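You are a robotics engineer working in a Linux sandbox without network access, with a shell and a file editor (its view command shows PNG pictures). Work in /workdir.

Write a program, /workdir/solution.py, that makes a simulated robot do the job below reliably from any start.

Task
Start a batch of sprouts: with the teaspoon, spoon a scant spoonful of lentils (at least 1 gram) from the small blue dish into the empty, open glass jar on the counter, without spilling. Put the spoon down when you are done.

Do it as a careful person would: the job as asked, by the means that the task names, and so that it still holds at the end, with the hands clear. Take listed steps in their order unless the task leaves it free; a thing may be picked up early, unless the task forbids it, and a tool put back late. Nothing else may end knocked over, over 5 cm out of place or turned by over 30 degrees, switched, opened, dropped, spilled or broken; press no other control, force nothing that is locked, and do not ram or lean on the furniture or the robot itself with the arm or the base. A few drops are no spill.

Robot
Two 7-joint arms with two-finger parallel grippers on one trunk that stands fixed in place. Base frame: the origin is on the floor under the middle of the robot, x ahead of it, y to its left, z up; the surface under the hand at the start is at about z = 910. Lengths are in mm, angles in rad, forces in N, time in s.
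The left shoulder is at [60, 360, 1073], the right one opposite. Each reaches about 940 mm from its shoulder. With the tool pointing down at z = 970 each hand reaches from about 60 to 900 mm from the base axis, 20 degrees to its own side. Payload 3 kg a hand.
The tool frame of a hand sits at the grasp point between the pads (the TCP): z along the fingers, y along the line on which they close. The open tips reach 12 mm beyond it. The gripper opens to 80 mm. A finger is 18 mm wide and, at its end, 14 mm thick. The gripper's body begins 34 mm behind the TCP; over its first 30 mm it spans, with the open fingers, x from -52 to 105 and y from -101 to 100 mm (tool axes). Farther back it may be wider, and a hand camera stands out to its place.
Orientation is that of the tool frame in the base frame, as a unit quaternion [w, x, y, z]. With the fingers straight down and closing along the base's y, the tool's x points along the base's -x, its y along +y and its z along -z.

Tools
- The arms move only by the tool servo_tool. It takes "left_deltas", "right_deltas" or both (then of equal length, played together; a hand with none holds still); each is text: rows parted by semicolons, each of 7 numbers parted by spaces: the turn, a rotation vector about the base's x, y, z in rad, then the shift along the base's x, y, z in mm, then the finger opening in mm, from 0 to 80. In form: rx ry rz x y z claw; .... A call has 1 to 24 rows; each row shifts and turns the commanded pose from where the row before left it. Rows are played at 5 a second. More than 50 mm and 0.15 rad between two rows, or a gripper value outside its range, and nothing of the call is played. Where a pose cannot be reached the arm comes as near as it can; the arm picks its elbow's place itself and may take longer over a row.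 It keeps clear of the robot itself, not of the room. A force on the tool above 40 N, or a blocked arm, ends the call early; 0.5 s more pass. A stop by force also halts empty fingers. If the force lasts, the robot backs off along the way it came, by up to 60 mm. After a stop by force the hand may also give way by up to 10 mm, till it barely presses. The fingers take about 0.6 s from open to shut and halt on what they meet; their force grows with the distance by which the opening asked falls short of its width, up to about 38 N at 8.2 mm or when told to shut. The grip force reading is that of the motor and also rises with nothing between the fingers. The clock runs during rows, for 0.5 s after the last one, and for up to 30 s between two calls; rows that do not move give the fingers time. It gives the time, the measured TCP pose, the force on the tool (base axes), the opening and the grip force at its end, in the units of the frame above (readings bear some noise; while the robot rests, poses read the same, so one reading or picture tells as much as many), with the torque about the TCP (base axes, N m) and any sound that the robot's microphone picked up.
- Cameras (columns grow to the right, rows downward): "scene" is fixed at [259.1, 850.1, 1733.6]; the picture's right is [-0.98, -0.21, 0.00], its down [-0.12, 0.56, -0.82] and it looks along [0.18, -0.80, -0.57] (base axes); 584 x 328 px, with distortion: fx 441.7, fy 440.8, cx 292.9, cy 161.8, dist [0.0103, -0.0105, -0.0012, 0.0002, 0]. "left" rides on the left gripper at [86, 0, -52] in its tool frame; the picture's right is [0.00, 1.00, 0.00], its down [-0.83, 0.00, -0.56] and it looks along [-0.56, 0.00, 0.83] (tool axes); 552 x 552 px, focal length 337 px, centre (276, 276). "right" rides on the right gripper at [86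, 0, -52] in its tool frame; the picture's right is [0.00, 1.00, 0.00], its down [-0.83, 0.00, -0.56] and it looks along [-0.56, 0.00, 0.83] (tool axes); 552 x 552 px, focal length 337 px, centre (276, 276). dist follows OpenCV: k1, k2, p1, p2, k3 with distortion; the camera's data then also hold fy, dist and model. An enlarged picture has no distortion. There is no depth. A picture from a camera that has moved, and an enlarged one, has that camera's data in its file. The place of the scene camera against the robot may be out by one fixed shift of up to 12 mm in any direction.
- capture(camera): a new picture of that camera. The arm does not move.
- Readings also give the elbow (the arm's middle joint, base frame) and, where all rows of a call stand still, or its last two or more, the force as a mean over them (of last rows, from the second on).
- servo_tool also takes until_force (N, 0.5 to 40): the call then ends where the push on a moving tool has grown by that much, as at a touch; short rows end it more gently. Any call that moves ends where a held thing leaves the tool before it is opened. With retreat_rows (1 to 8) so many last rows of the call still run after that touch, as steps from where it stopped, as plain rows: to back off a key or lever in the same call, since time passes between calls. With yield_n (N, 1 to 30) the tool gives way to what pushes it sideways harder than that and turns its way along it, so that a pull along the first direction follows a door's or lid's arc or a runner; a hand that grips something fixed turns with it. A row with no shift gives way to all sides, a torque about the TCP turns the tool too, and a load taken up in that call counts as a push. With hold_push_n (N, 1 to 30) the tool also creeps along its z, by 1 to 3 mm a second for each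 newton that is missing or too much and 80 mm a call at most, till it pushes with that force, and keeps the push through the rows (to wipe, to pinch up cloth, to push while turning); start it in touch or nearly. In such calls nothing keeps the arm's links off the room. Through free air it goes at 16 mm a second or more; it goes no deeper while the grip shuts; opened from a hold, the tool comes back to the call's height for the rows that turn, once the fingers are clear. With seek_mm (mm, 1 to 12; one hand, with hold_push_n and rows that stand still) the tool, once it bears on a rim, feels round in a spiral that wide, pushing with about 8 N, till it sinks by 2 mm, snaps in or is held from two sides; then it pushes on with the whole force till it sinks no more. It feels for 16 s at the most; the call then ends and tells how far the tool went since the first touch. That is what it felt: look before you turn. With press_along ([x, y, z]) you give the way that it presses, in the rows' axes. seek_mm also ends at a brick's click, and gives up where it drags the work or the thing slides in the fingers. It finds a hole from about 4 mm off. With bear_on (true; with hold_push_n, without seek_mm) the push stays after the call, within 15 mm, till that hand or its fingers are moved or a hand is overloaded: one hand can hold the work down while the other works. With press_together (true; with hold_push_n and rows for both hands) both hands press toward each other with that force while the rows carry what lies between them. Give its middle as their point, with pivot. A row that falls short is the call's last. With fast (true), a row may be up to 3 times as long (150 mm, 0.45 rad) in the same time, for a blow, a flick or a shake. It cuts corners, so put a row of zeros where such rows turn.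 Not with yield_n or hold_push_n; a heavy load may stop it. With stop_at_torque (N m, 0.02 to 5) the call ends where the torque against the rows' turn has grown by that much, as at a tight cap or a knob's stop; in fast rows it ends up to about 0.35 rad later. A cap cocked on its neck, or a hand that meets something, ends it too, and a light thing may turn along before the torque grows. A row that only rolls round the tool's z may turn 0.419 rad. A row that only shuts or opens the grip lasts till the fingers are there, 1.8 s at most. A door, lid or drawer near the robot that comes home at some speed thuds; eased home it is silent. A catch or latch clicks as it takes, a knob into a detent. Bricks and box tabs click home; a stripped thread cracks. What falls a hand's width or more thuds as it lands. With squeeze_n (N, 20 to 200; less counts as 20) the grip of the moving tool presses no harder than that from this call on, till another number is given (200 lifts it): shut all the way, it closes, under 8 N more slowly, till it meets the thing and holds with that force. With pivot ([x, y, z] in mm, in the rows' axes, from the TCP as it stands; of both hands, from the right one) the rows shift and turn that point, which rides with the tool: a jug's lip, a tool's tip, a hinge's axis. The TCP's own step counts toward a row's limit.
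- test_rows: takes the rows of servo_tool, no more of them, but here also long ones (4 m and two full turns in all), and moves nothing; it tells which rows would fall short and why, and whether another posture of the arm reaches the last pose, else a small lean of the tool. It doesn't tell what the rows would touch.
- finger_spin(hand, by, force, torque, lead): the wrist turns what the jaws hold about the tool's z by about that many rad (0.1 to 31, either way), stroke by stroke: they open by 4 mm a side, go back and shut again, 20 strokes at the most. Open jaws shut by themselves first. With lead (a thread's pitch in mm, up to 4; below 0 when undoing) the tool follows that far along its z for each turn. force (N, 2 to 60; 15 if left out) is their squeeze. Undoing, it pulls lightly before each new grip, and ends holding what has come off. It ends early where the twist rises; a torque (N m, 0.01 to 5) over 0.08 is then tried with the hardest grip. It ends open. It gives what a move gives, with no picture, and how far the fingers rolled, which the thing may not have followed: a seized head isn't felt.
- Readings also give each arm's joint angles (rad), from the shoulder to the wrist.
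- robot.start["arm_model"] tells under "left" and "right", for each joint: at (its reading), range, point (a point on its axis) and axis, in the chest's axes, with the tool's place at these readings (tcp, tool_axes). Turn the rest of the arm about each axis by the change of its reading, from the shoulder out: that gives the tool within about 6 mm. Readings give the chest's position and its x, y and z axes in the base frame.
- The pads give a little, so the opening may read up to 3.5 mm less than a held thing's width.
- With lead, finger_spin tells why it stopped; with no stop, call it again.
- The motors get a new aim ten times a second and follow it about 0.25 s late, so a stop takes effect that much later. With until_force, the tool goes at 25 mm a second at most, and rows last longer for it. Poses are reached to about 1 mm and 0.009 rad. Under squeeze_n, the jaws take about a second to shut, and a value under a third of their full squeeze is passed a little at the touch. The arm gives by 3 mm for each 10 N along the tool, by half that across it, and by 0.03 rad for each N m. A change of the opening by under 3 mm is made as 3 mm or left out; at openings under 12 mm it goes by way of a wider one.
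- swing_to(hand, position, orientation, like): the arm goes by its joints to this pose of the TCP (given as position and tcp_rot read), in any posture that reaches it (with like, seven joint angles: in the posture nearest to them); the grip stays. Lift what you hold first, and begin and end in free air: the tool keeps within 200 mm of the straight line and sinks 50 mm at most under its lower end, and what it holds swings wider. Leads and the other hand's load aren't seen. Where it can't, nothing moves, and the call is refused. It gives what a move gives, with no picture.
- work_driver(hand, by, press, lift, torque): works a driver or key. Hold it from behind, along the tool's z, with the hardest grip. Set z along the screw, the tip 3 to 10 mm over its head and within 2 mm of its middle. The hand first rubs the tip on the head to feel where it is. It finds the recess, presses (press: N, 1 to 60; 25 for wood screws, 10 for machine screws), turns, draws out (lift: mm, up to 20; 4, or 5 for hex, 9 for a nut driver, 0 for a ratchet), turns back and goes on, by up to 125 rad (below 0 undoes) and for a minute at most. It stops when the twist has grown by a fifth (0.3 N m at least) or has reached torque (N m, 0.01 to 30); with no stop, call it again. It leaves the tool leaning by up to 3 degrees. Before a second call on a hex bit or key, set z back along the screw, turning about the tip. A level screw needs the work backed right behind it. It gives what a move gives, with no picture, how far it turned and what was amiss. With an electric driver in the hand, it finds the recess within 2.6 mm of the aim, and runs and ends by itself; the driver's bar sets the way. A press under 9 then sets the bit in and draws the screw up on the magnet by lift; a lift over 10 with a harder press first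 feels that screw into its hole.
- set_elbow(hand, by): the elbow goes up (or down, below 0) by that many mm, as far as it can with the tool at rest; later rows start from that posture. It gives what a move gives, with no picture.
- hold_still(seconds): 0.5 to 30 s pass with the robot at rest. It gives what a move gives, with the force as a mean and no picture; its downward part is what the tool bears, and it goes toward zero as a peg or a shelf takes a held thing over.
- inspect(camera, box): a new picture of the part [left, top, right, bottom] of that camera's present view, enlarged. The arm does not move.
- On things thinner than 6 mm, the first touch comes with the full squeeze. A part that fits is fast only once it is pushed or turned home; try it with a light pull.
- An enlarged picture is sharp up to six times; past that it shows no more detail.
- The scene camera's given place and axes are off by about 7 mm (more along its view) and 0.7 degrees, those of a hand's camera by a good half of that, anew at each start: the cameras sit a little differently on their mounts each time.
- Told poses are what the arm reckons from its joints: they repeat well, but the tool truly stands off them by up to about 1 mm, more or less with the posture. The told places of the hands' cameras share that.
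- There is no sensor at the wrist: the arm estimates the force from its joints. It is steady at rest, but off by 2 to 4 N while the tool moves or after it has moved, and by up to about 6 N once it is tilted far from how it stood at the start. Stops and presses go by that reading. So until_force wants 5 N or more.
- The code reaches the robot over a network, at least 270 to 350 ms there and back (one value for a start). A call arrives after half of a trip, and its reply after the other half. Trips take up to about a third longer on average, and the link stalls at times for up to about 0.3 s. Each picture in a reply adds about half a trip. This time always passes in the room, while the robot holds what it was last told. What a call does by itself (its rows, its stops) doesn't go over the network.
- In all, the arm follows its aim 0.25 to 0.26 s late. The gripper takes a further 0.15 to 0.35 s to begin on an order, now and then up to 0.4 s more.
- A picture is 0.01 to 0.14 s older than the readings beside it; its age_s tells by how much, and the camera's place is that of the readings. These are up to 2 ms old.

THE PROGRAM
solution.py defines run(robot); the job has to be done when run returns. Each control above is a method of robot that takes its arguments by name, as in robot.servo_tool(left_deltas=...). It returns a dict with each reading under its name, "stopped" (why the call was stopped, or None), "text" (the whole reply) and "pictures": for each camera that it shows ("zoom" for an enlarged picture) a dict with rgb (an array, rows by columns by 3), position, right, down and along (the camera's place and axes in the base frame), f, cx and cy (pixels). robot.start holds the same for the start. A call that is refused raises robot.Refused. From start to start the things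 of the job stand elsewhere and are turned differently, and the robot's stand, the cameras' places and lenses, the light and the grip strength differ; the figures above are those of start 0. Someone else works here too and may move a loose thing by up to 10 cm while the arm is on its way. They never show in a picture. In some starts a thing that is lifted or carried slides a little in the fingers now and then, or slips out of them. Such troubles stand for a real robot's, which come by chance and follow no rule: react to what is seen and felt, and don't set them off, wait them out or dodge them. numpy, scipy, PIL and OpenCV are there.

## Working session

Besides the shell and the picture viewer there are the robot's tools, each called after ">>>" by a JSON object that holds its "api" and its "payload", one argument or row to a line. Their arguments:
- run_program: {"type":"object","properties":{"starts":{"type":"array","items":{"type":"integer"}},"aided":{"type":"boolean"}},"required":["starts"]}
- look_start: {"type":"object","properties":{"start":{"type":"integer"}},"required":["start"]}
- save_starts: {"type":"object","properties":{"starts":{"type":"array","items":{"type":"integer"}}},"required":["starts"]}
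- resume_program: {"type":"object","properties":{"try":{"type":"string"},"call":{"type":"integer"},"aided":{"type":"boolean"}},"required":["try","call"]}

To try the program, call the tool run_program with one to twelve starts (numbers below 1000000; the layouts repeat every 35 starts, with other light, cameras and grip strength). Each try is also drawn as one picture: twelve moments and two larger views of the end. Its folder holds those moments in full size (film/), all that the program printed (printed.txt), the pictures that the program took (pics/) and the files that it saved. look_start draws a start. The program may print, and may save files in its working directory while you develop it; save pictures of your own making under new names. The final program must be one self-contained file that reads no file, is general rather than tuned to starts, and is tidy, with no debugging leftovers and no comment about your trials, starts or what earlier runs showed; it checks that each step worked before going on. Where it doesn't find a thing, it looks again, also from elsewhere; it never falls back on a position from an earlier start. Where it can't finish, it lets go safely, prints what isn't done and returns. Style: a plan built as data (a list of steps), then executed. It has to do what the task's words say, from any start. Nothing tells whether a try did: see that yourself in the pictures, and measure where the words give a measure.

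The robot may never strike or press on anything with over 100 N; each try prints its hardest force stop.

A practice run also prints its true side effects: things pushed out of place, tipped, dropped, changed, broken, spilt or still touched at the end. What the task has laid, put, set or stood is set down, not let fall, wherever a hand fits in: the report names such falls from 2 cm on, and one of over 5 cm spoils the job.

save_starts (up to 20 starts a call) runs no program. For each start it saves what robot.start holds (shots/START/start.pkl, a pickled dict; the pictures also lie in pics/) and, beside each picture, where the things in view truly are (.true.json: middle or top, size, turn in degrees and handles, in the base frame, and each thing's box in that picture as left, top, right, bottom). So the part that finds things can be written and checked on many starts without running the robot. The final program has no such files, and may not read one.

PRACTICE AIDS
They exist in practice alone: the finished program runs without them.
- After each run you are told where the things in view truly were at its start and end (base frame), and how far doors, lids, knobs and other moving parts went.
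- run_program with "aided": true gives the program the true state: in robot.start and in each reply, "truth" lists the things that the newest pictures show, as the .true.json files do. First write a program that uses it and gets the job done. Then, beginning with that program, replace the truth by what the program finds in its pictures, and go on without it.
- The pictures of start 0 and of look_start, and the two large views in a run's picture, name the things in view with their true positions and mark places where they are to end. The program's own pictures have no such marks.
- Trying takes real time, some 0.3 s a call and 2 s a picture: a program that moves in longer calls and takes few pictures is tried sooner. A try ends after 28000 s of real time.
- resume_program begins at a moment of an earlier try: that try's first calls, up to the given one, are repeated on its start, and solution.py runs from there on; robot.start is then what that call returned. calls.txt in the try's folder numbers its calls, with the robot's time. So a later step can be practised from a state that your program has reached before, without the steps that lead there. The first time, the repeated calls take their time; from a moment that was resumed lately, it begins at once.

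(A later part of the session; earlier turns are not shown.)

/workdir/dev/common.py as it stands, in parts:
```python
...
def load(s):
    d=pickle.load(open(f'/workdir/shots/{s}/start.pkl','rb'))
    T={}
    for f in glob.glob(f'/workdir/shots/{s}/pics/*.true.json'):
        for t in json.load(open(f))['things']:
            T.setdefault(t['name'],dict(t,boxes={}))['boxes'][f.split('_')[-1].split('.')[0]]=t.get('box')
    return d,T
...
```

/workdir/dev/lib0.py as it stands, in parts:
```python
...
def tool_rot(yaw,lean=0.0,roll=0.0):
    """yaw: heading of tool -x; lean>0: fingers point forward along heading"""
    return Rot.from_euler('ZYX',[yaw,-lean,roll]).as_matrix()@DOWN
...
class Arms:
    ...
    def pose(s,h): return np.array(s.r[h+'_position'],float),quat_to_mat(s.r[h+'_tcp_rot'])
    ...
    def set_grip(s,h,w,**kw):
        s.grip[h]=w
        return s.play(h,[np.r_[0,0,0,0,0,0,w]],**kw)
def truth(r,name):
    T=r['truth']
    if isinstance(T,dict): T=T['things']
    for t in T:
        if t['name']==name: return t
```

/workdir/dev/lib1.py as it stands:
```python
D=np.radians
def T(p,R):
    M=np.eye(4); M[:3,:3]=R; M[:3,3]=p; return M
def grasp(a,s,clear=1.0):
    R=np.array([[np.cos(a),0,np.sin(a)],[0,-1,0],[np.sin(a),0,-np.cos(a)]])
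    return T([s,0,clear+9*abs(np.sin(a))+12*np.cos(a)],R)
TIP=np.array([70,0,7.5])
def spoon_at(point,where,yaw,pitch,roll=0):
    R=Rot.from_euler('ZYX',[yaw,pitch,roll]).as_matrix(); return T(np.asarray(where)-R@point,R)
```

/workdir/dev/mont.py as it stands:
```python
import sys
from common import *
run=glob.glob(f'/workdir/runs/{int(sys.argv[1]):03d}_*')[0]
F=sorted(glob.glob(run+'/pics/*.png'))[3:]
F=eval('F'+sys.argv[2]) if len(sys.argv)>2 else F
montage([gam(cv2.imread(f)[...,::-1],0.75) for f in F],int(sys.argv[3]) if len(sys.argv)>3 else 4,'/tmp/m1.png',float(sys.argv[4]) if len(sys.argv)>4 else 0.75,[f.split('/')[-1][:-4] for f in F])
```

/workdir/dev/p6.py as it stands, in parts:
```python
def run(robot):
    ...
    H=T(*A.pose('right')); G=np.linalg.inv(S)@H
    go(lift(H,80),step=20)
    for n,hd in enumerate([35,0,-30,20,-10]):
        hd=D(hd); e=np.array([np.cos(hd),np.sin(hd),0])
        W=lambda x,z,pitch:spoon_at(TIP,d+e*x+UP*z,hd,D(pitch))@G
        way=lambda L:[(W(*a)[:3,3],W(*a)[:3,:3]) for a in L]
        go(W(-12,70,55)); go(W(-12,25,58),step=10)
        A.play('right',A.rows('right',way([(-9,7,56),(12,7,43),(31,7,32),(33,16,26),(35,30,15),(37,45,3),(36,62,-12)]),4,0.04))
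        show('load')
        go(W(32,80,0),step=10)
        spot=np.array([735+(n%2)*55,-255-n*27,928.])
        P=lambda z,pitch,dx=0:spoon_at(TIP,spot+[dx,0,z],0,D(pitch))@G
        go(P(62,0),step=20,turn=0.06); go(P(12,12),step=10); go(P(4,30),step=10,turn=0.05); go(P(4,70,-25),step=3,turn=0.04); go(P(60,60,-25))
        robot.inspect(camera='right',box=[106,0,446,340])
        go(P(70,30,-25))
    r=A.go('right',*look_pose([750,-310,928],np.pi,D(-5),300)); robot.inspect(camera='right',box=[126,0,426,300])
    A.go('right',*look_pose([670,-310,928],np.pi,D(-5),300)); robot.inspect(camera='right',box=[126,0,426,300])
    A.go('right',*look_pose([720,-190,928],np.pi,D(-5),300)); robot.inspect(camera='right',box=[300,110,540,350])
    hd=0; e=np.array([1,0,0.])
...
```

>>> {"api": "run_program", "payload": {
  "starts": [33],
  "aided": true
}}

```text
start 33: the program ran to its end; ended at 226 s after 105 calls; force stops 0; side effects: none; picture: runs/011_start33/film.png
truly, at the start (base frame, mm): teaspoon middle [580.0, -90.0, 917.0], turned 0.0 degrees; lentil dish middle [655.0, 10.0, 933.0], turned 128.0 degrees; mason jar middle [666.0, 212.0, 996.0], turned -155.0 degrees; radish seed pouch middle [870.0, 314.0, 973.0]; rag middle [768.0, 432.0, 915.0], its own corners [[625.0, 509.0, 911.0], [724.0, 295.0, 911.0], [875.0, 339.0, 924.0], [686.0, 481.0, 914.0]], 61% lying open; mesh lid middle [800.0, 100.0, 919.0], turned -90.0 degrees; kitchen scale tare button middle [668.0, -371.0, 929.0], slid to -0.0 (shut 0.0, open 2.0); kitchen scale middle [750.0, -310.0, 919.0], turned -86.0 degrees; radish seed dish middle [780.0, -140.0, 933.0], turned -90.0 degrees
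truly, at the end (base frame, mm): teaspoon middle [564.0, -99.0, 917.0], turned 0.0 degrees; lentil dish middle [655.0, 10.0, 933.0], turned 128.0 degrees; mason jar middle [666.0, 212.0, 996.0], turned -155.0 degrees; mesh lid middle [800.0, 100.0, 919.0], turned -90.0 degrees; radish seed dish middle [780.0, -140.0, 933.0], turned -90.0 degrees; measuring cup middle [930.0, -35.0, 936.0], turned 10.0 degrees; kitchen scale middle [750.0, -310.0, 919.0], turned -86.0 degrees; kitchen scale tare button middle [668.0, -371.0, 929.0], slid to -0.0 (shut 0.0, open 2.0); radish seed pouch middle [870.0, 314.0, 973.0]; pea seed pouch middle [1020.0, 216.0, 973.0]
truly, parts that move: kitchen scale tare button slides from 0 (shut) to 2 (open) mm: -0 at the start, -0 to -0 on the way, -0 at the end; dial turns from 0 (shut) to 355 (open) degrees: 0 at the start, 0 to 0 on the way, 0 at the end; soap dispenser pump slides from 0 (shut) to 13 (open) mm: -0 at the start, -0 to -0 on the way, -0 at the end
right hand): the force on the tool changed by as much as was asked; the commanded pose now lies on the row's line, as far along as the tool got
t=13.3 go right [550. -90. 920.] err [ 0.8  0.3 15.4] [-0.002 -0.003  0.008] F [0.3, 1.1, 9.0] open 30.0
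load {'centre': [564.0, -99.0, 917.0], 'yaw': 0.0, 'tilt': 0, 'foot_top_z': [910.0, 924.0]} {'centre': [655.0, 10.0, 933.0], 'yaw': 128.0, 'tilt': 0} [1.6, -0.3, 0.3] 0.0
load {'centre': [564.0, -99.0, 917.0], 'yaw': 0.0, 'tilt': 0, 'foot_top_z': [910.0, 924.0]} {'centre': [655.0, 10.0, 933.0], 'yaw': 128.0, 'tilt': 0} [0.5, -1.0, 0.6] 0.0
t=77.5 go right [ 748.3 -283.1 1031.2] err [-8.4 -0.  -8.2] [ 0.    -0.154  0.001] F [0.6, -0.3, -0.2] open 0.0
t=78.8 go right [ 731.3 -283.1 1082.7] err [ -0.   -0.1 -10.3] [-0.008 -0.002  0.001] F [-0.3, -2.0, -0.3] open 0.0
load {'centre': [564.0, -99.0, 917.0], 'yaw': 0.0, 'tilt': 0, 'foot_top_z': [910.0, 924.0]} {'centre': [655.0, 10.0, 933.0], 'yaw': 128.0, 'tilt': 0} [1.4, -0.8, 0.2] 0.0
load {'centre': [564.0, -99.0, 917.0], 'yaw': 0.0, 'tilt': 0, 'foot_top_z': [910.0, 924.0]} {'centre': [655.0, 10.0, 933.0], 'yaw': 128.0, 'tilt': 0} [1.2, 0.7, 0.9] 0.0
t=145.9 go right [ 748.3 -337.1 1031.2] err [-7.9 -0.1 -7. ] [-0.001 -0.138  0.003] F [0.3, -1.3, 0.4] open 0.0
load {'centre': [564.0, -99.0, 917.0], 'yaw': 0.0, 'tilt': 0, 'foot_top_z': [910.0, 924.0]} {'centre': [655.0, 10.0, 933.0], 'yaw': 128.0, 'tilt': 0} [0.2, 0.0, 0.6] 0.0
8 918.3 0 [910.0, 924.0] [0.2, 0.2, 1.0]
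7 915.9 0 [910.0, 924.0] [0.3, -0.1, 0.0]
6 917.4 0 [910.0, 924.0] [0.1, -0.4, 0.9]
5 913.7 0 [910.0, 924.0] [0.7, 0.9, 0.7]
4 914.6 0 [910.0, 924.0] [0.0, 0.2, 0.6]
3 913.7 0 [910.0, 924.0] [0.2, 0.6, 1.1]
2 911.0 0 [910.0, 924.0] [0.7, 0.1, -0.5]
1 911.7 0 [910.0, 924.0] [0.8, 0.4, 0.2]
0 910.1 0 [910.0, 924.0] [0.9, -0.1, 0.5]
-1 908.6 0 [910.0, 924.0] [1.1, 0.1, 0.7]
31 0 [910.0, 924.0] [655.0, 10.0, 933.0] [0.1, 1.1, 0.4]
32 0 [910.0, 924.0] [655.0, 10.0, 933.0] [-0.3, -0.7, -1.4]
33 0 [910.0, 924.0] [655.0, 10.0, 933.0] [0.3, -0.5, -1.1]
34 0 [910.0, 924.0] [655.0, 10.0, 933.0] [0.7, -0.8, -0.6]
35 0 [910.0, 924.0] [655.0, 10.0, 933.0] [0.1, -0.5, -0.2]
36 0 [910.0, 924.0] [655.0, 10.0, 933.0] [0.5, -0.2, 0.0]
37 0 [910.0, 924.0] [655.0, 10.0, 933.0] [0.8, 0.3, 0.0]
38 0 [910.0, 924.0] [655.0, 10.0, 933.0] [-0.7, -0.5, 1.4]
39 0 [910.0, 924.0] [655.0, 10.0, 933.0] [-1.7, 0.1, 1.6]
40 0 [910.0, 924.0] [655.0, 10.0, 933.0] [-1.7, -0.2, 0.7]
41 0 [910.0, 924.0] [655.0, 10.0, 933.0] [-0.9, 0.3, 0.4]
```

```bash
cd /workdir/dev; python3 mont.py 11 '[0:10:2]+F[1:2]+F[10:11]+F[12:13]' 4 0.8
```

```text
(no output)
```

View /tmp/m1.png

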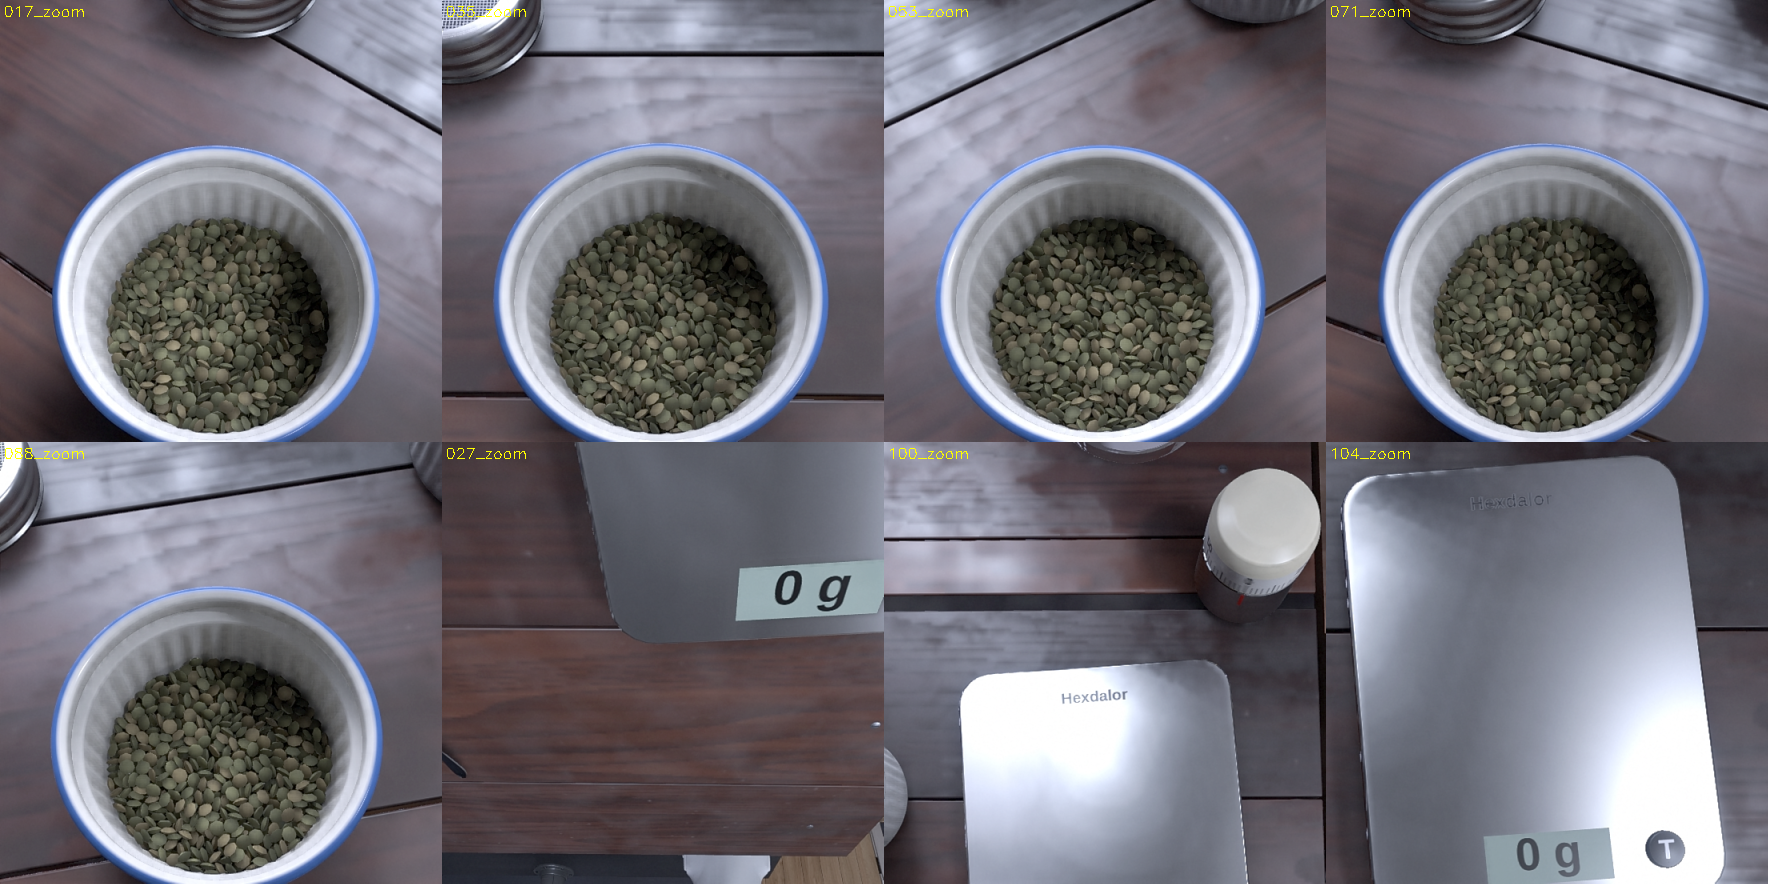

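```bash
cd /workdir/dev; cat > p5head.py <<'E'
def run(robot):
    A=Arms(robot)
    def go(M,**k): return A.go('right',M[:3,3],M[:3,:3],**k)
    def show(tag):
        r=robot.inspect(camera='right',box=[106,0,446,340]); t=truth(r,'teaspoon'); u=truth(r,'lentil dish')
        print(tag,t and (t['tilt'],t['foot_top_z']),u and u['centre'],A.r['right_ft_force'],A.r['right_opening'])
    lift=lambda M,h:T([0,0,h],np.eye(3))@M
    A.go('left',np.array([400,450,1300.]),tool_rot(0))
    A.go('right',np.array([450,-200,1250.]),tool_rot(D(90)))
    sp=truth(robot.start,'teaspoon'); di=truth(robot.start,'lentil dish'); ja=truth(robot.start,'mason jar')
    for attempt in range(4):
        A.grip['right']=30
        for h in (100,30,3):
            c=np.array(sp['centre']); c[2]=910; yaw=D(sp['yaw'])
            S=spoon_at(np.zeros(3),c,yaw,0); G=grasp(D(35),-30)
            go(lift(S@G,h))
            if h>5: r=robot.capture(camera='right'); sp=truth(r,'teaspoon'); di=truth(r,'lentil dish') or di
        go(lift(S@G,-6),step=1,until_force=6)
        p,R=A.pose('right')
        A.go('right',p+[0,0,0.5],R)
        r=A.set_grip('right',0)
        H=T(*A.pose('right')); G=np.linalg.inv(S)@H
        go(lift(H,80),step=20)
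        if A.r['right_opening']>4: break
    d=np.array(di['centre']); d[2]=910; j=np.array(ja['centre']); j[2]=1082
E
sed -n '/for n,hd in enumerate/,$p' p6.py | sed "s/        show('load')/        show('load')\n        if A.r['right_opening']<3: return/; s/735+(n%2)\*55/715+(n%2)*45/" > p6body.py; cat lib0.py lib1.py p5head.py p6body.py > ../solution.py
```

```text
(no output)
```

>>> {"api": "run_program", "payload": {
  "starts": [33],
  "aided": true
}}

```text
start 33: the program ran to its end; ended at 229 s after 108 calls; force stops 0; side effects: spilled 7 ml or g; teaspoon is still touched; something was spilt; picture: runs/012_start33/film.png
truly, at the start (base frame, mm): teaspoon middle [580.0, -90.0, 917.0], turned 0.0 degrees; lentil dish middle [655.0, 10.0, 933.0], turned 128.0 degrees; mason jar middle [666.0, 212.0, 996.0], turned -155.0 degrees; radish seed pouch middle [870.0, 314.0, 973.0]; rag middle [768.0, 432.0, 915.0], its own corners [[625.0, 509.0, 911.0], [724.0, 295.0, 911.0], [875.0, 339.0, 924.0], [686.0, 481.0, 914.0]], 61% lying open; mesh lid middle [800.0, 100.0, 919.0], turned -90.0 degrees; kitchen scale tare button middle [668.0, -371.0, 929.0], slid to -0.0 (shut 0.0, open 2.0); kitchen scale middle [750.0, -310.0, 919.0], turned -86.0 degrees; radish seed dish middle [780.0, -140.0, 933.0], turned -90.0 degrees
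truly, at the end (base frame, mm): teaspoon middle [640.0, 9.0, 966.0], turned 0.0 degrees; lentil dish middle [661.0, 10.0, 933.0], turned 128.0 degrees; mason jar middle [666.0, 212.0, 996.0], turned -155.0 degrees; mesh lid middle [800.0, 100.0, 919.0], turned -90.0 degrees; radish seed dish middle [780.0, -140.0, 933.0], turned -90.0 degrees; measuring cup middle [930.0, -35.0, 936.0], turned 10.0 degrees; kitchen scale middle [750.0, -310.0, 919.0], turned -86.0 degrees; kitchen scale tare button middle [668.0, -371.0, 929.0], slid to -0.0 (shut 0.0, open 2.0); radish seed pouch middle [870.0, 314.0, 973.0]
truly, parts that move: kitchen scale tare button slides from 0 (shut) to 2 (open) mm: -0 at the start, -0 to -0 on the way, -0 at the end; dial turns from 0 (shut) to 355 (open) degrees: 0 at the start, 0 to 0 on the way, 0 at the end
STOPPED stopped in row 9 (right hand): the force on the tool changed by as much as was asked; the commanded pose now lies on the row's line, as far along as the tool got
t=16.2 go right [ 545.1 -148.1  920. ] err [-0.8 -0.7  5.2] [-0.002  0.003 -0.003] F [-0.5, 1.0, -0.4] open 30.2
load (13, [935.0, 981.0]) [655.0, 10.0, 933.0] [-0.1, 1.3, 1.2] 6.8
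load (13, [936.0, 981.0]) [655.0, 10.0, 933.0] [1.3, 0.2, 0.5] 6.8
load (13, [936.0, 982.0]) [655.0, 10.0, 933.0] [1.9, -0.6, -1.7] 6.8
load (13, [936.0, 981.0]) [655.0, 10.0, 933.0] [-1.0, 0.3, 0.0] 6.8
load (13, [935.0, 981.0]) [655.0, 10.0, 933.0] [2.1, 0.2, -0.5] 6.8
8 918.2 43 [915.0, 1021.0] [-0.3, -1.6, 1.1]
7 916.6 44 [913.0, 1020.0] [-0.3, -1.6, 0.6]
6 915.8 43 [913.0, 1019.0] [-1.4, -0.8, 0.4]
5 915.7 43 [913.0, 1019.0] [-1.4, -0.8, 0.3]
4 913.9 43 [911.0, 1017.0] [-2.3, -0.3, -0.5]
3 912.8 42 [911.0, 1015.0] [-1.4, -0.3, 0.1]
2 912.8 42 [911.0, 1015.0] [-0.7, -1.3, 0.0]
1 910.2 41 [911.0, 1013.0] [-0.7, -1.3, 0.3]
0 909.2 40 [911.0, 1011.0] [-1.0, -0.6, 0.4]
-1 909.9 39 [912.0, 1011.0] [-0.2, -0.7, 0.6]
31 30 [925.0, 1008.0] [655.0, 10.0, 933.0] [0.3, -1.1, 0.0]
32 30 [927.0, 1010.0] [655.0, 10.0, 933.0] [-0.1, -0.3, 0.2]
33 30 [926.0, 1009.0] [655.0, 10.0, 933.0] [-0.2, 0.2, -0.6]
34 31 [926.0, 1009.0] [656.0, 10.0, 933.0] [-0.5, 0.7, -0.3]
35 31 [926.0, 1010.0] [657.0, 10.0, 933.0] [-1.2, -0.9, 1.0]
36 31 [925.0, 1010.0] [657.0, 10.0, 933.0] [-0.7, -0.8, 0.8]
37 31 [924.0, 1009.0] [658.0, 10.0, 933.0] [-0.7, -1.2, 0.2]
38 32 [924.0, 1010.0] [659.0, 10.0, 933.0] [-1.0, 0.8, -0.5]
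39 32 [924.0, 1010.0] [660.0, 9.0, 933.0] [-1.5, 0.3, 0.0]
40 32 [924.0, 1010.0] [660.0, 10.0, 933.0] [-0.6, -0.9, -0.8]
41 32 [922.0, 1009.0] [661.0, 10.0, 933.0] [0.3, -0.5, -1.3]
```

```bash
cd /workdir/dev; python3 mont.py 12 '[0:10:2]+F[12:13]' 3 0.9
```

```text
(no output)
```

View /tmp/m1.png

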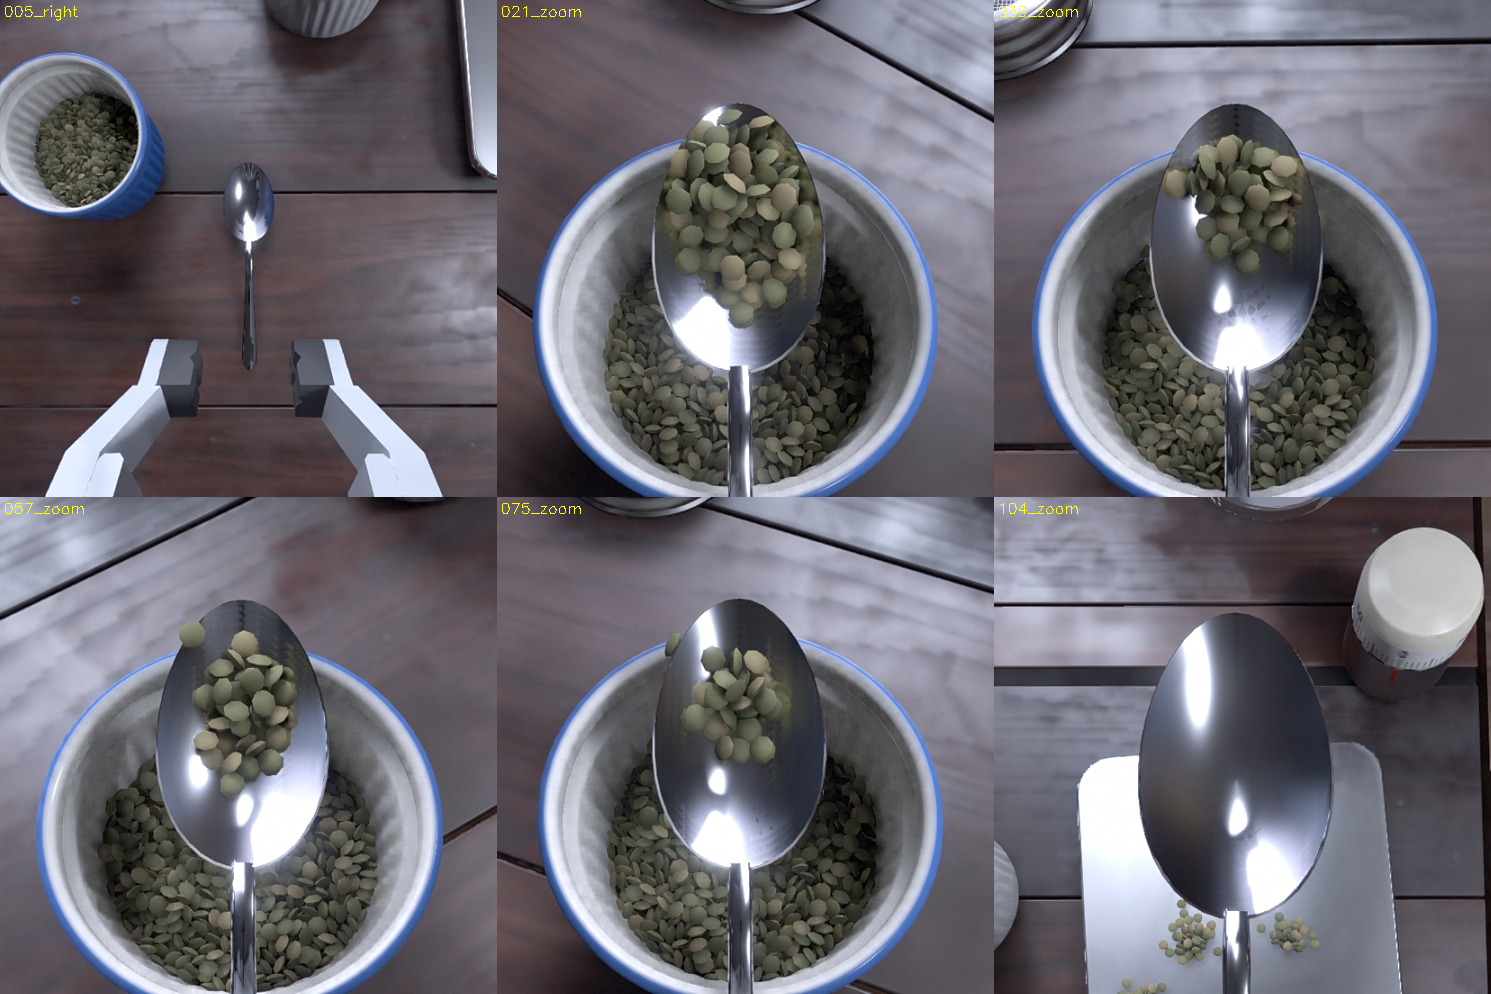

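```bash
cd /workdir/dev; python3 mont.py 12 '[10:11]+F[13:15]' 3 1
```

```text
(no output)
```

View /tmp/m1.png

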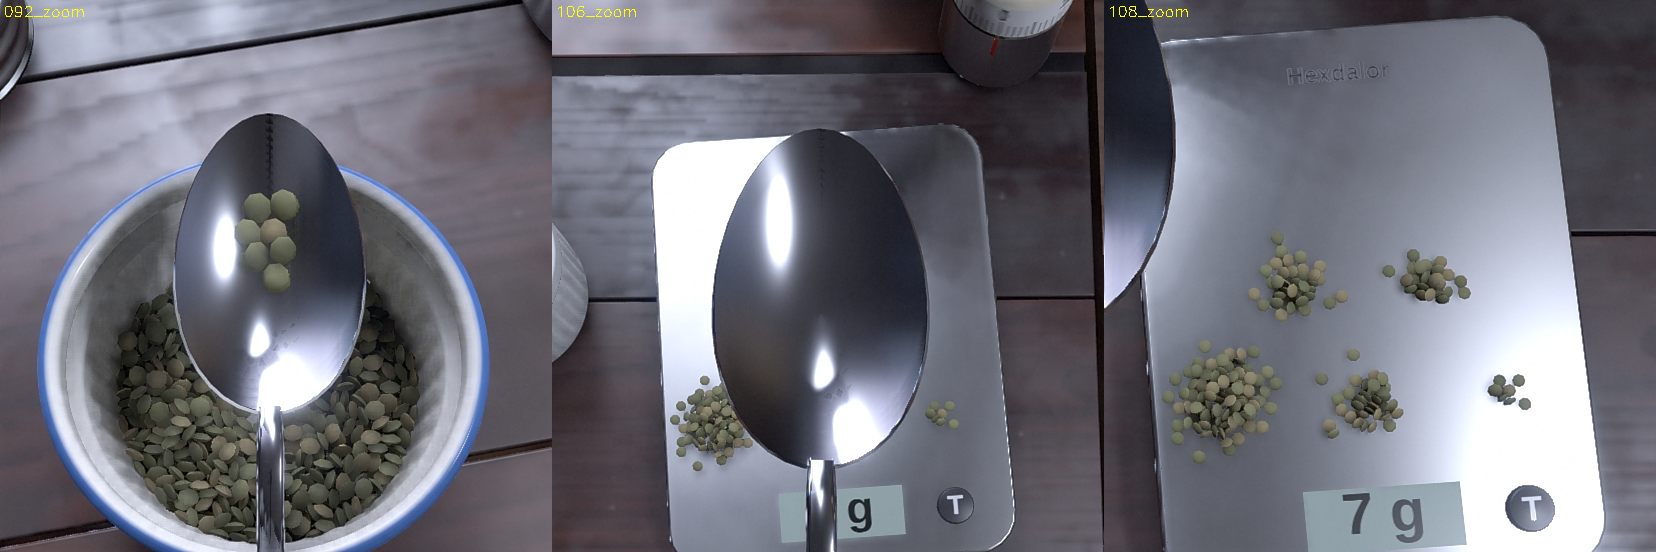

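```bash
cd /workdir/dev; df -h /workdir /tmp | cat
cat > a_geo.py <<'E'
"""Spoon lentils from the blue dish into the glass jar.

The right hand holds the spoon like a pen, its camera above the bowl, so that one picture shows
the spoon together with the dish or the jar. The left hand only lends its camera.

Poses are 4x4 matrices, in mm. The spoon's frame sits on the counter under the middle of a spoon
that lies at rest: x towards its tip, z up.
"""
from collections import namedtuple

import cv2
import numpy as np
from scipy.optimize import least_squares
from scipy.spatial.transform import Rotation

DEG = np.pi / 180
UP = np.array([0.0, 0.0, 1.0])
COUNTER_Z = 910.0

# Shapes of the things; heights count from the counter.
DISH_RADIUS, DISH_BORE, DISH_HEIGHT = 44.5, 40.0, 46.0
JAR_RADIUS, JAR_SHOULDER = 49.0, 150.0
MOUTH_RADIUS, MOUTH_BORE, JAR_HEIGHT = 32.0, 28.5, 172.0
SPOON_TIP = np.array([70.0, 0.0, 7.5])
BOWL_MIDDLE = np.array([44.3, 0.0, 7.5])
HANDLE = np.array([  # place along the spoon, half width, height
    [-70, 1.8, 1.0], [-66, 3.8, 1.0], [-61, 5.0, 1.3], [-50, 4.6, 2.7], [-20, 2.9, 8.0],
    [-4, 2.2, 11.2], [4, 2.0, 12.0], [10, 2.0, 11.4], [18, 2.0, 8.0]])

CAMERA_IN_TOOL = np.array([86.0, 0.0, -52.0])
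GAZE_IN_TOOL = np.array([-0.559, 0.0, 0.829])


class Trouble(Exception):
    """A step did not work."""


class SpoonLost(Trouble):
    """The spoon is no longer between the fingers."""


# ------------------------------------------------------------------------------------ geometry

def frame(position, rotation=np.eye(3)):
    pose = np.eye(4)
    pose[:3, :3], pose[:3, 3] = rotation, position
    return pose


def apply(pose, points):
    return points @ pose[:3, :3].T + pose[:3, 3]


def raised(pose, height):
    return frame(UP * height) @ pose


def on_counter(xy):
    return np.array([xy[0], xy[1], COUNTER_Z])


def along(heading):
    return np.array([np.cos(heading), np.sin(heading), 0.0])


def turned(heading, pitch=0.0, roll=0.0):
    """A positive pitch lowers the x axis."""
    return Rotation.from_euler("ZYX", [heading, pitch, roll]).as_matrix()


def placed(point, where, rotation):
    """The pose that has this rotation and brings a point of its own frame to `where`."""
    return frame(where - rotation @ point, rotation)


def heading_of(pose):
    return np.arctan2(pose[1, 0], pose[0, 0])


def step_between(start, end):
    """Turn and shift from one pose to another, as in a row of servo_tool."""
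    turn = Rotation.from_matrix(end[:3, :3] @ start[:3, :3].T).as_rotvec()
    return np.r_[turn, end[:3, 3] - start[:3, 3]]


def apart(one, other):
    """Distance and angle between two poses."""
    step = step_between(one, other)
    return np.linalg.norm(step[3:]), np.linalg.norm(step[:3])


def hand_rotation(heading, lean):
    """Fingers down and camera towards the heading, then the fingertips swung that way by `lean`."""
    return turned(heading, -lean, np.pi)


def looking_at(target, heading, lean, distance):
    return placed(CAMERA_IN_TOOL + GAZE_IN_TOOL * distance, target, hand_rotation(heading, lean))


def wrist_twist(pose):
    """The hand's heading, counted so that it jumps only where the wrist cannot turn anyway."""
    _, _, z, w = Rotation.from_matrix(pose[:3, :3] @ hand_rotation(0, 0).T).as_quat()
    return (2 * np.arctan2(z, w) + 270 * DEG) % (2 * np.pi) - 270 * DEG


def blend(start, end, share):
    """The hand's pose part of the way between two poses."""
    twists = wrist_twist(start), wrist_twist(end)
    first, last = (turned(-twist) @ pose[:3, :3] for twist, pose in zip(twists, (start, end)))
    swing = Rotation.from_rotvec(Rotation.from_matrix(last @ first.T).as_rotvec() * share)
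    rotation = turned(twists[0] + share * (twists[1] - twists[0])) @ swing.as_matrix() @ first
    return frame(start[:3, 3] + share * (end[:3, 3] - start[:3, 3]), rotation)


def sampled(way, shift, turn, eased=False):
    """Poses along a way of hand poses, without its first, at most `shift` and `turn` apart."""
    lengths = []
    for start, end in zip(way, way[1:]):
        distance, angle = apart(start, blend(start, end, 0.25))
        lengths.append(4 * max(distance / shift, angle / turn, 1e-6))
    marks = np.r_[0, np.cumsum(lengths)]
    speeds = np.ones(int(np.ceil(marks[-1])))
    if eased:
        speeds = np.convolve(speeds, np.ones(4))
    places = np.interp(np.cumsum(speeds) / speeds.sum() * marks[-1], marks, np.arange(len(way)))
    legs = np.minimum(places.astype(int), len(way) - 2)
    return [blend(way[leg], way[leg + 1], place - leg) for leg, place in zip(legs, places)]


def bowl_rim(angles):
    """Points on the rim of the spoon's bowl; angle 0 is the tip."""
    width = 16.85 * np.sin(angles) * (1 - 0.12 * np.cos(angles))
    return BOWL_MIDDLE + np.stack([25.7 * np.cos(angles), width, 0 * angles], -1)


def handle_line(places, side=0):
    """Points along the handle: on its middle, or with side 1 or -1 on one of its edges."""
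    places = np.asarray(places, float)
    width, height = (np.interp(places, HANDLE[:, 0], HANDLE[:, k]) for k in (1, 2))
    return np.stack([places, side * width, height], -1)


def box_points(*spans, spacing=12.0):
    """Points on the faces of a box."""
    axes = [np.linspace(low, high, int((high - low) / spacing) + 2) for low, high in spans]
    points = np.stack(np.meshgrid(*axes), -1).reshape(-1, 3)
    return points[((points == points.min(0)) | (points == points.max(0))).any(1)]


def finger_points(opening):
    half = opening / 2
    finger = np.vstack([box_points((-9, 9), (half, half + 14), (-12, 12), spacing=5),
                        box_points((-10, 10), (half, half + 26), (-34, -22))])
    return np.vstack([finger, finger * [1, -1, 1]])


SPOON_POINTS = np.vstack([
    handle_line(np.arange(-70, 18, 3)) - UP,
    *(BOWL_MIDDLE + (bowl_rim(np.arange(0, 360, 15) * DEG) - BOWL_MIDDLE) * size - UP * 7.5 * (1 - size ** 2)
      for size in (1.0, 0.85, 0.65, 0.35))])

BODY_POINTS = np.vstack([
    box_points((-20, 20), (-102, 102), (-60, -34)),      # gripper
    box_points((-30, 30), (-104, 104), (-126, -60)),
    box_points((-52, -20), (-23, 23), (-90, -42)),       # housing on its back
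    box_points((20, 80), (-8, 8), (-80, -55)),           # camera and its stalk
    box_points((66, 106), (-23, 23), (-85, -39)),
    box_points((100, 120), (-23, 23), (-85, -52)),
    box_points((-48, 48), (-48, 48), (-265, -105), spacing=20),   # wrist
    box_points((-75, 75), (-75, 75), (-160, -115), spacing=20)])


def clearance(points, posts):
    """Least distance from points to upright cylinders (x, y, radius, height) on the counter."""
    if len(posts) == 0:
        return np.inf
    posts = np.asarray(posts)
    beside = np.hypot(points[:, :1] - posts[:, 0], points[:, 1:2] - posts[:, 1]) - posts[:, 2]
    above = points[:, 2:] - COUNTER_Z - posts[:, 3]
    outside = np.hypot(np.maximum(beside, 0), np.maximum(above, 0))
    return (outside + np.minimum(np.maximum(beside, above), 0)).min()


E
cat > c_arm.py <<'E'
# ---------------------------------------------------------------------------------------- arms

class Arm:
    """One arm: keeps track of its commanded pose, judges poses and plays ways as rows."""

    def __init__(self, robot, side):
        self.robot, self.side = robot, side
        self.reading = robot.start
        self.pose = self.measured()
        self.claw = 80.0
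        self.holding = False
        model = robot.start["arm_model"][side]
        chest = frame(robot.start["chest position"], np.array(robot.start["chest axes"]).T)
        self.rest, self.ranges = np.array(model["at"]), np.array(model["range"])
        self.pivots = apply(chest, np.array(model["point"]))
        self.axes = np.array(model["axis"]) @ chest[:3, :3].T
        self.tool = chest @ frame(model["tcp"], np.array(model["tool_axes"]).T)

    def read(self, name):
        return np.array(self.reading[f"{self.side}_{name}"], float)

    def measured(self):
        return frame(self.read("position"), Rotation.from_quat(np.roll(self.read("tcp_rot"), -1)).as_matrix())

    def bearing(self, point):
        """Heading from the shoulder to a point."""
        return np.arctan2(point[1] - self.pivots[0, 1], point[0] - self.pivots[0, 0])

    def forward(self, joints):
        """Tool pose and Jacobian at these joint angles."""
        turns = Rotation.from_rotvec(self.axes * (joints - self.rest)[:, None]).as_matrix()
        link, axes, pivots = np.eye(4), [], []
        for turn, axis, pivot in zip(turns, self.axes, self.pivots):
            axes.append(link[:3, :3] @ axis)
            pivots.append(apply(link, pivot))
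            link = link @ placed(pivot, pivot, turn)
        pose = link @ self.tool
        return pose, np.hstack([axes, np.cross(axes, pose[:3, 3] - pivots)]).T

    def slack(self, way):
        """Least room (rad) that the joints have left along a way with the elbow up; below 0 if out of reach."""
        joints = self.read("joint angles")
        weights = np.array([300.0] * 3 + [1.0] * 3)
        low, high = self.ranges.T.copy()
        low[3] = 0.6   # the arm is straight a little below this
        elbow_up = 25 * np.eye(7)[2]
        least = np.inf
        for goal in sampled([self.pose, *way], 90, 0.35):
            for _ in range(25):
                pose, jacobian = self.forward(joints)
                error = step_between(pose, goal) * weights
                if np.abs(error).max() < 2:
                    break
                system = np.vstack([jacobian * weights[:, None], elbow_up, 20 * np.eye(7)])
                change = np.linalg.lstsq(system, np.r_[error, -elbow_up @ joints, np.zeros(7)], rcond=None)[0]
                joints = joints + change / max(1, np.abs(change).max() / 0.4)
            else:
                return -1.0
            least = min(least, (joints - low).min(), (high - joints).min())
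        return least

    def rows(self, poses):
        steps = (step_between(start, end) for start, end in zip([self.pose, *poses], poses))
        text = "; ".join(" ".join(f"{value:.5f}" for value in (*step, self.claw)) for step in steps)
        return {f"{self.side}_deltas": text}

    def reaches(self, way):
        """The robot's own word on whether it can follow a way."""
        poses = sampled([self.pose, *way], 15, 0.1)
        stride = -(-len(poses) // 24)
        reply = self.robot.test_rows(**self.rows(poses[::-stride][::-1]))
        return f"{self.side} hand would fall short" not in reply

    def play(self, poses, **options):
        """Play one row for each pose. Returns why the arm stopped, or None."""
        for first in range(0, len(poses), 24):
            batch = poses[first:first + 24]
            self.reading = self.robot.servo_tool(**self.rows(batch), **options)
            stopped = self.reading["stopped"]
            distance, angle = apart(self.measured(), batch[-1])
            if not stopped and (distance > 3.5 or angle > 0.035):
                stopped = "the arm fell short"
            self.pose = self.measured() if stopped else batch[-1]
            if self.holding and (self.read("opening") < 1.2 or "left the tool" in (stopped or "")):
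                self.holding = False
                raise SpoonLost("the spoon slipped out of the fingers")
            if stopped:
                return stopped
        return None

    def move(self, way, shift=40.0, turn=0.13, **options):
        """Follow a way at no more than `shift` mm and `turn` rad a row."""
        stopped = self.play(sampled([self.pose, *way], shift, turn, eased=True), **options)
        if stopped:
            raise Trouble(stopped)

    def feel(self, goal, shift):
        """Creep towards a pose; True if something was touched on the way."""
        return self.play(sampled([self.pose, goal], shift, 0.05), until_force=6) is not None

    def set_claw(self, opening, **options):
        self.claw = opening
        self.play([self.pose], **options)


E
cat > t_ik.py <<'E'
exec(open('a_geo.py').read()); exec(open('c_arm.py').read())
from common import load
import time
class R: pass
def hold(lean,s): return frame([s,0,0.5+9*abs(np.sin(lean))+12*np.cos(lean)],hand_rotation(0,lean))
for s in range(35):
    r=R(); r.start,T=load(s); A=Arm(r,'right'); t0=time.time()
    sp=frame(on_counter(T['teaspoon']['centre']),turned(T['teaspoon']['yaw']*DEG)); d=on_counter(T['lentil dish']['centre']); j=on_counter(T['mason jar']['centre'])
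    posts=[(*d[:2],45,46),(*j[:2],49,150),(*j[:2],35,172)]
    az=A.bearing(d)
    views=[looking_at(d,az-200*DEG,0,520),looking_at(d,az-110*DEG,5*DEG,450),looking_at(d,az-20*DEG,36*DEG,450)]
    o=f'{s} az{az/DEG:.0f} views '+' '.join(f'{A.slack([v]):.2f}' for v in views)
    G=hold(40*DEG,-30); P=np.vstack([BODY_POINTS,finger_points(24)])
    o+=f' | grasp {A.slack([views[2],raised(sp@G,100),sp@G]):.2f} clr {clearance(apply(sp@G,P),posts):.0f} | scoop '
    for h in range(-15,61,15):
        W=[placed(SPOON_TIP,d+along(h*DEG)*x+UP*z,turned(h*DEG,p*DEG))@G for x,z,p in [(5,62,40),(-6,22,50),(-2,7,49),(31,8,32),(35,30,15),(33,62,-8),(33,130,-5),(33,205,-5)]]
        o+=f' {h}:{A.slack([views[2]]+W):.2f}/{min(clearance(apply(w,P),posts[1:]) for w in W):.0f}'
    o+=' | pour '
    az=A.bearing(j)
    for h in (-30,-10,10):
      for sg in (1,-1):
        W=[placed(BOWL_MIDDLE,j+UP*z,turned(az+h*DEG,p*DEG,sg*ro*DEG))@G for z,p,ro in [(205,-5,0),(182,18,0),(180,20,50),(180,20,100)]]
        o+=f' {h}{"+-"[sg<0]}{A.slack([views[2]]+W):.2f}'
    print(o.replace('0.','.').replace('-1.00','X'))
print(time.time()-t0)
E
python3 t_ik.py
```

```text
Filesystem      Size  Used Avail Use% Mounted on
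/dev/vda        252G  1.7G   80G   3% /
/dev/vda        252G  1.7G   80G   3% /
0 az31 views 1.00 1.11 .80 | grasp .42 clr 3 | scoop  -15:.59/21 0:.49/31 15:.42/45 30:.21/68 45:-1.55/73 60:-1.41/67 | pour  -30+-.26 -30-.74 -10+.06 -10-X 10+.06 10-X
1 az32 views 1.04 .41 .79 | grasp .79 clr 2 | scoop  -15:.79/-35 0:.79/-21 15:.70/-9 30:.36/11 45:-1.10/27 60:-1.16/30 | pour  -30+-.22 -30-.65 -10+.11 -10-X 10+-.03 10-X
2 az31 views 1.16 .83 .98 | grasp .88 clr 8 | scoop  -15:.80/-23 0:.70/-13 15:.63/3 30:.28/28 45:-1.37/35 60:-1.31/28 | pour  -30+-.25 -30-.72 -10+.07 -10-X 10+-.09 10-X
3 az34 views .76 X .33 | grasp -1.22 clr 100 | scoop  -15:.33/-49 0:.33/-30 15:.33/-19 30:.33/-4 45:-.54/21 60:-.97/29 | pour  -30+-.17 -30-.33 -10+.16 -10-X 10+.13 10-X
4 az32 views 1.13 .61 .86 | grasp .63 clr 45 | scoop  -15:.85/-9 0:.83/9 15:.71/18 30:.33/37 45:-1.22/56 60:-1.22/60 | pour  -30+-.23 -30-.67 -10+.10 -10-X 10+.08 10-X
5 az32 views 1.05 .86 .75 | grasp .56 clr 4 | scoop  -15:.75/11 0:.65/22 15:.58/36 30:.26/59 45:-1.42/65 60:-1.34/59 | pour  -30+-.24 -30-.71 -10+.08 -10-X 10+.06 10-X
6 az36 views 1.18 .78 .91 | grasp .56 clr 24 | scoop  -15:.88/2 0:.76/26 15:.68/35 30:-2.11/28 45:-1.31/19 60:-1.26/20 | pour  -30+-.21 -30-.62 -10+.12 -10-X 10+.08 10-X
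7 az33 views 1.16 .66 .81 | grasp .26 clr 31 | scoop  -15:.81/-38 0:.81/-21 15:.73/-11 30:.11/6 45:-1.24/31 60:-1.23/37 | pour  -30+-.24 -30-.71 -10+.08 -10-X 10+.07 10-X
8 az29 views 1.17 .73 .94 | grasp -.03 clr -17 | scoop  -15:.85/11 0:.75/27 15:.67/51 30:.29/57 45:-1.31/46 60:-1.29/41 | pour  -30+-.20 -30-.60 -10+.12 -10-X 10+-.02 10-X
9 az35 views 1.08 .55 .73 | grasp .73 clr 0 | scoop  -15:.73/8 0:.73/21 15:.73/44 30:X/55 45:-1.13/48 60:-1.18/41 | pour  -30+-.17 -30-.34 -10+.16 -10-X 10+.11 10-X
10 az29 views 1.12 .57 .97 | grasp X clr 46 | scoop  -15:.93/-44 0:.83/-31 15:.66/-12 30:.32/9 45:-1.23/20 60:-1.23/13 | pour  -30+-.24 -30-.69 -10+.09 -10-X 10+-.03 10-X
11 az26 views 1.03 .98 .82 | grasp .35 clr 37 | scoop  -15:.58/56 0:.50/76 15:.42/85 30:.19/102 45:-1.49/113 60:-1.42/120 | pour  -30+-.26 -30-.74 -10+.06 -10-X 10+.05 10-X
12 az29 views .99 .26 .56 | grasp .56 clr -10 | scoop  -15:.56/-8 0:.56/12 15:.56/29 30:.38/32 45:-1.09/19 60:-1.14/15 | pour  -30+-.16 -30-.16 -10+.17 -10-.56 10+.07 10-X
13 az31 views 1.06 .99 .86 | grasp .76 clr -17 | scoop  -15:.65/0 0:.55/17 15:.48/42 30:.23/48 45:-1.50/38 60:-1.38/31 | pour  -30+-.25 -30-.73 -10+.07 -10-X 10+-.08 10-X
14 az31 views 1.18 .79 .90 | grasp .41 clr 77 | scoop  -15:.82/-21 0:.72/-8 15:.65/14 30:.28/27 45:-1.35/26 60:-1.30/14 | pour  -30+-.24 -30-.69 -10+.09 -10-X 10+-.06 10-X
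15 az25 views .95 .14 .74 | grasp .73 clr 52 | scoop  -15:.74/28 0:.74/52 15:.59/62 30:X/77 45:-1.09/94 60:-1.15/101 | pour  -30+-.19 -30-.48 -10+.14 -10-X 10+.12 10-X
16 az31 views .97 .66 .57 | grasp .09 clr -17 | scoop  -15:.57/23 0:.57/36 15:.57/47 30:.31/69 45:-1.27/77 60:-1.25/75 | pour  -30+-.21 -30-.57 -10+.12 -10-X 10+.08 10-X
17 az30 views 1.09 .69 1.03 | grasp 1.01 clr -2 | scoop  -15:.88/-5 0:.78/11 15:.70/37 30:.31/43 45:-1.28/33 60:-1.26/26 | pour  -30+-.21 -30-.62 -10+.12 -10-X 10+-.01 10-X
18 az28 views 1.01 .90 .95 | grasp .50 clr 22 | scoop  -15:.72/4 0:.64/14 15:.56/30 30:.25/54 45:-1.40/59 60:-1.36/49 | pour  -30+-.25 -30-.72 -10+.07 -10-X 10+-.06 10-X
19 az36 views 1.06 .46 .98 | grasp .53 clr 96 | scoop  -15:.98/-35 0:.93/-4 15:.79/17 30:X/27 45:-1.03/42 60:-1.13/64 | pour  -30+-.23 -30-.69 -10+.09 -10-X 10+.03 10-X
20 az32 views 1.13 .75 1.00 | grasp .28 clr 45 | scoop  -15:.86/19 0:.75/33 15:.68/43 30:.27/64 45:-1.32/74 60:-1.28/74 | pour  -30+-.22 -30-.66 -10+.10 -10-X 10+.07 10-X
21 az32 views 1.12 .59 .80 | grasp .75 clr 4 | scoop  -15:.80/42 0:.80/56 15:.71/77 30:.33/83 45:-1.21/77 60:-1.22/73 | pour  -30+-.15 -30-.03 -10+.18 -10-X 10+.13 10-X
22 az33 views 1.15 .65 .87 | grasp .51 clr 80 | scoop  -15:.87/11 0:.82/38 15:.74/52 30:.04/63 45:-1.23/83 60:-1.23/90 | pour  -30+-.23 -30-.67 -10+.10 -10-X 10+.04 10-X
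23 az35 views 1.08 .50 .73 | grasp -1.54 clr 140 | scoop  -15:.73/-30 0:.73/-19 15:.73/-3 30:X/23 45:-1.08/28 60:-1.16/18 | pour  -30+-.21 -30-.63 -10+.12 -10-X 10+.09 10-X
24 az29 views .77 X .22 | grasp -1.42 clr 125 | scoop  -15:.22/-40 0:.22/-14 15:.22/3 30:.22/12 45:-.79/31 60:-1.04/51 | pour  -30+-.19 -30-.22 -10+.13 -10-X 10+.02 10-X
25 az32 views 1.13 .86 .80 | grasp -1.69 clr 95 | scoop  -15:.78/0 0:.68/14 15:.61/38 30:.27/47 45:-1.39/41 60:-1.32/33 | pour  -30+-.23 -30-.68 -10+.09 -10-X 10+-.07 10-X
26 az34 views .93 .08 .82 | grasp .81 clr 21 | scoop  -15:.82/-39 0:.82/-10 15:.75/9 30:X/18 45:-.80/35 60:-1.07/57 | pour  -30+-.21 -30-.64 -10+.11 -10-X 10+.08 10-X
27 az32 views 1.07 .90 .78 | grasp .57 clr -15 | scoop  -15:.70/31 0:.60/54 15:.53/62 30:.24/56 45:-1.47/49 60:-1.36/51 | pour  -30+-.22 -30-.65 -10+.11 -10-X 10+.07 10-X
28 az32 views .96 1.06 .77 | grasp .47 clr -17 | scoop  -15:.56/3 0:.45/13 15:.39/30 30:.20/52 45:-1.57/58 60:-1.42/46 | pour  -30+-.26 -30-.70 -10+.05 -10-X 10+.08 10-X
29 az38 views 1.08 .81 .77 | grasp .54 clr 21 | scoop  -15:.78/-22 0:.75/-8 15:.68/16 30:.56/25 45:-1.32/21 60:-1.27/10 | pour  -30+-.23 -30-.68 -10+.09 -10-X 10+.07 10-X
30 az31 views 1.17 .74 .98 | grasp .51 clr 50 | scoop  -15:.86/-30 0:.76/-19 15:.69/-3 30:.30/22 45:-1.31/28 60:-1.27/20 | pour  -30+-.24 -30-.70 -10+.08 -10-X 10+-.07 10-X
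31 az29 views 1.09 .79 .83 | grasp -1.57 clr 94 | scoop  -15:.81/-20 0:.71/-6 15:.64/19 30:.28/26 45:-1.36/18 60:-1.31/8 | pour  -30+-.24 -30-.69 -10+.09 -10-.75 10+-.03 10-X
32 az32 views 1.13 .90 .94 | grasp .54 clr -17 | scoop  -15:.76/58 0:.65/67 15:.58/83 30:.26/97 45:-1.42/105 60:-1.33/96 | pour  -30+-.21 -30-.63 -10+.11 -10-X 10+.05 10-X
33 az32 views .96 .41 .53 | grasp .53 clr 67 | scoop  -15:.53/45 0:.53/54 15:.53/73 30:.36/85 45:-1.09/89 60:-1.16/81 | pour  -30+-.14 -30-X -10+.20 -10-X 10+.13 10-X
34 az31 views 1.08 .49 .82 | grasp -1.50 clr 108 | scoop  -15:.82/-28 0:.82/-13 15:.69/-3 30:.35/18 45:-1.16/36 60:-1.19/40 | pour  -30+-.22 -30-.66 -10+.10 -10-X 10+-.05 10-X
0.26706504821777344
```

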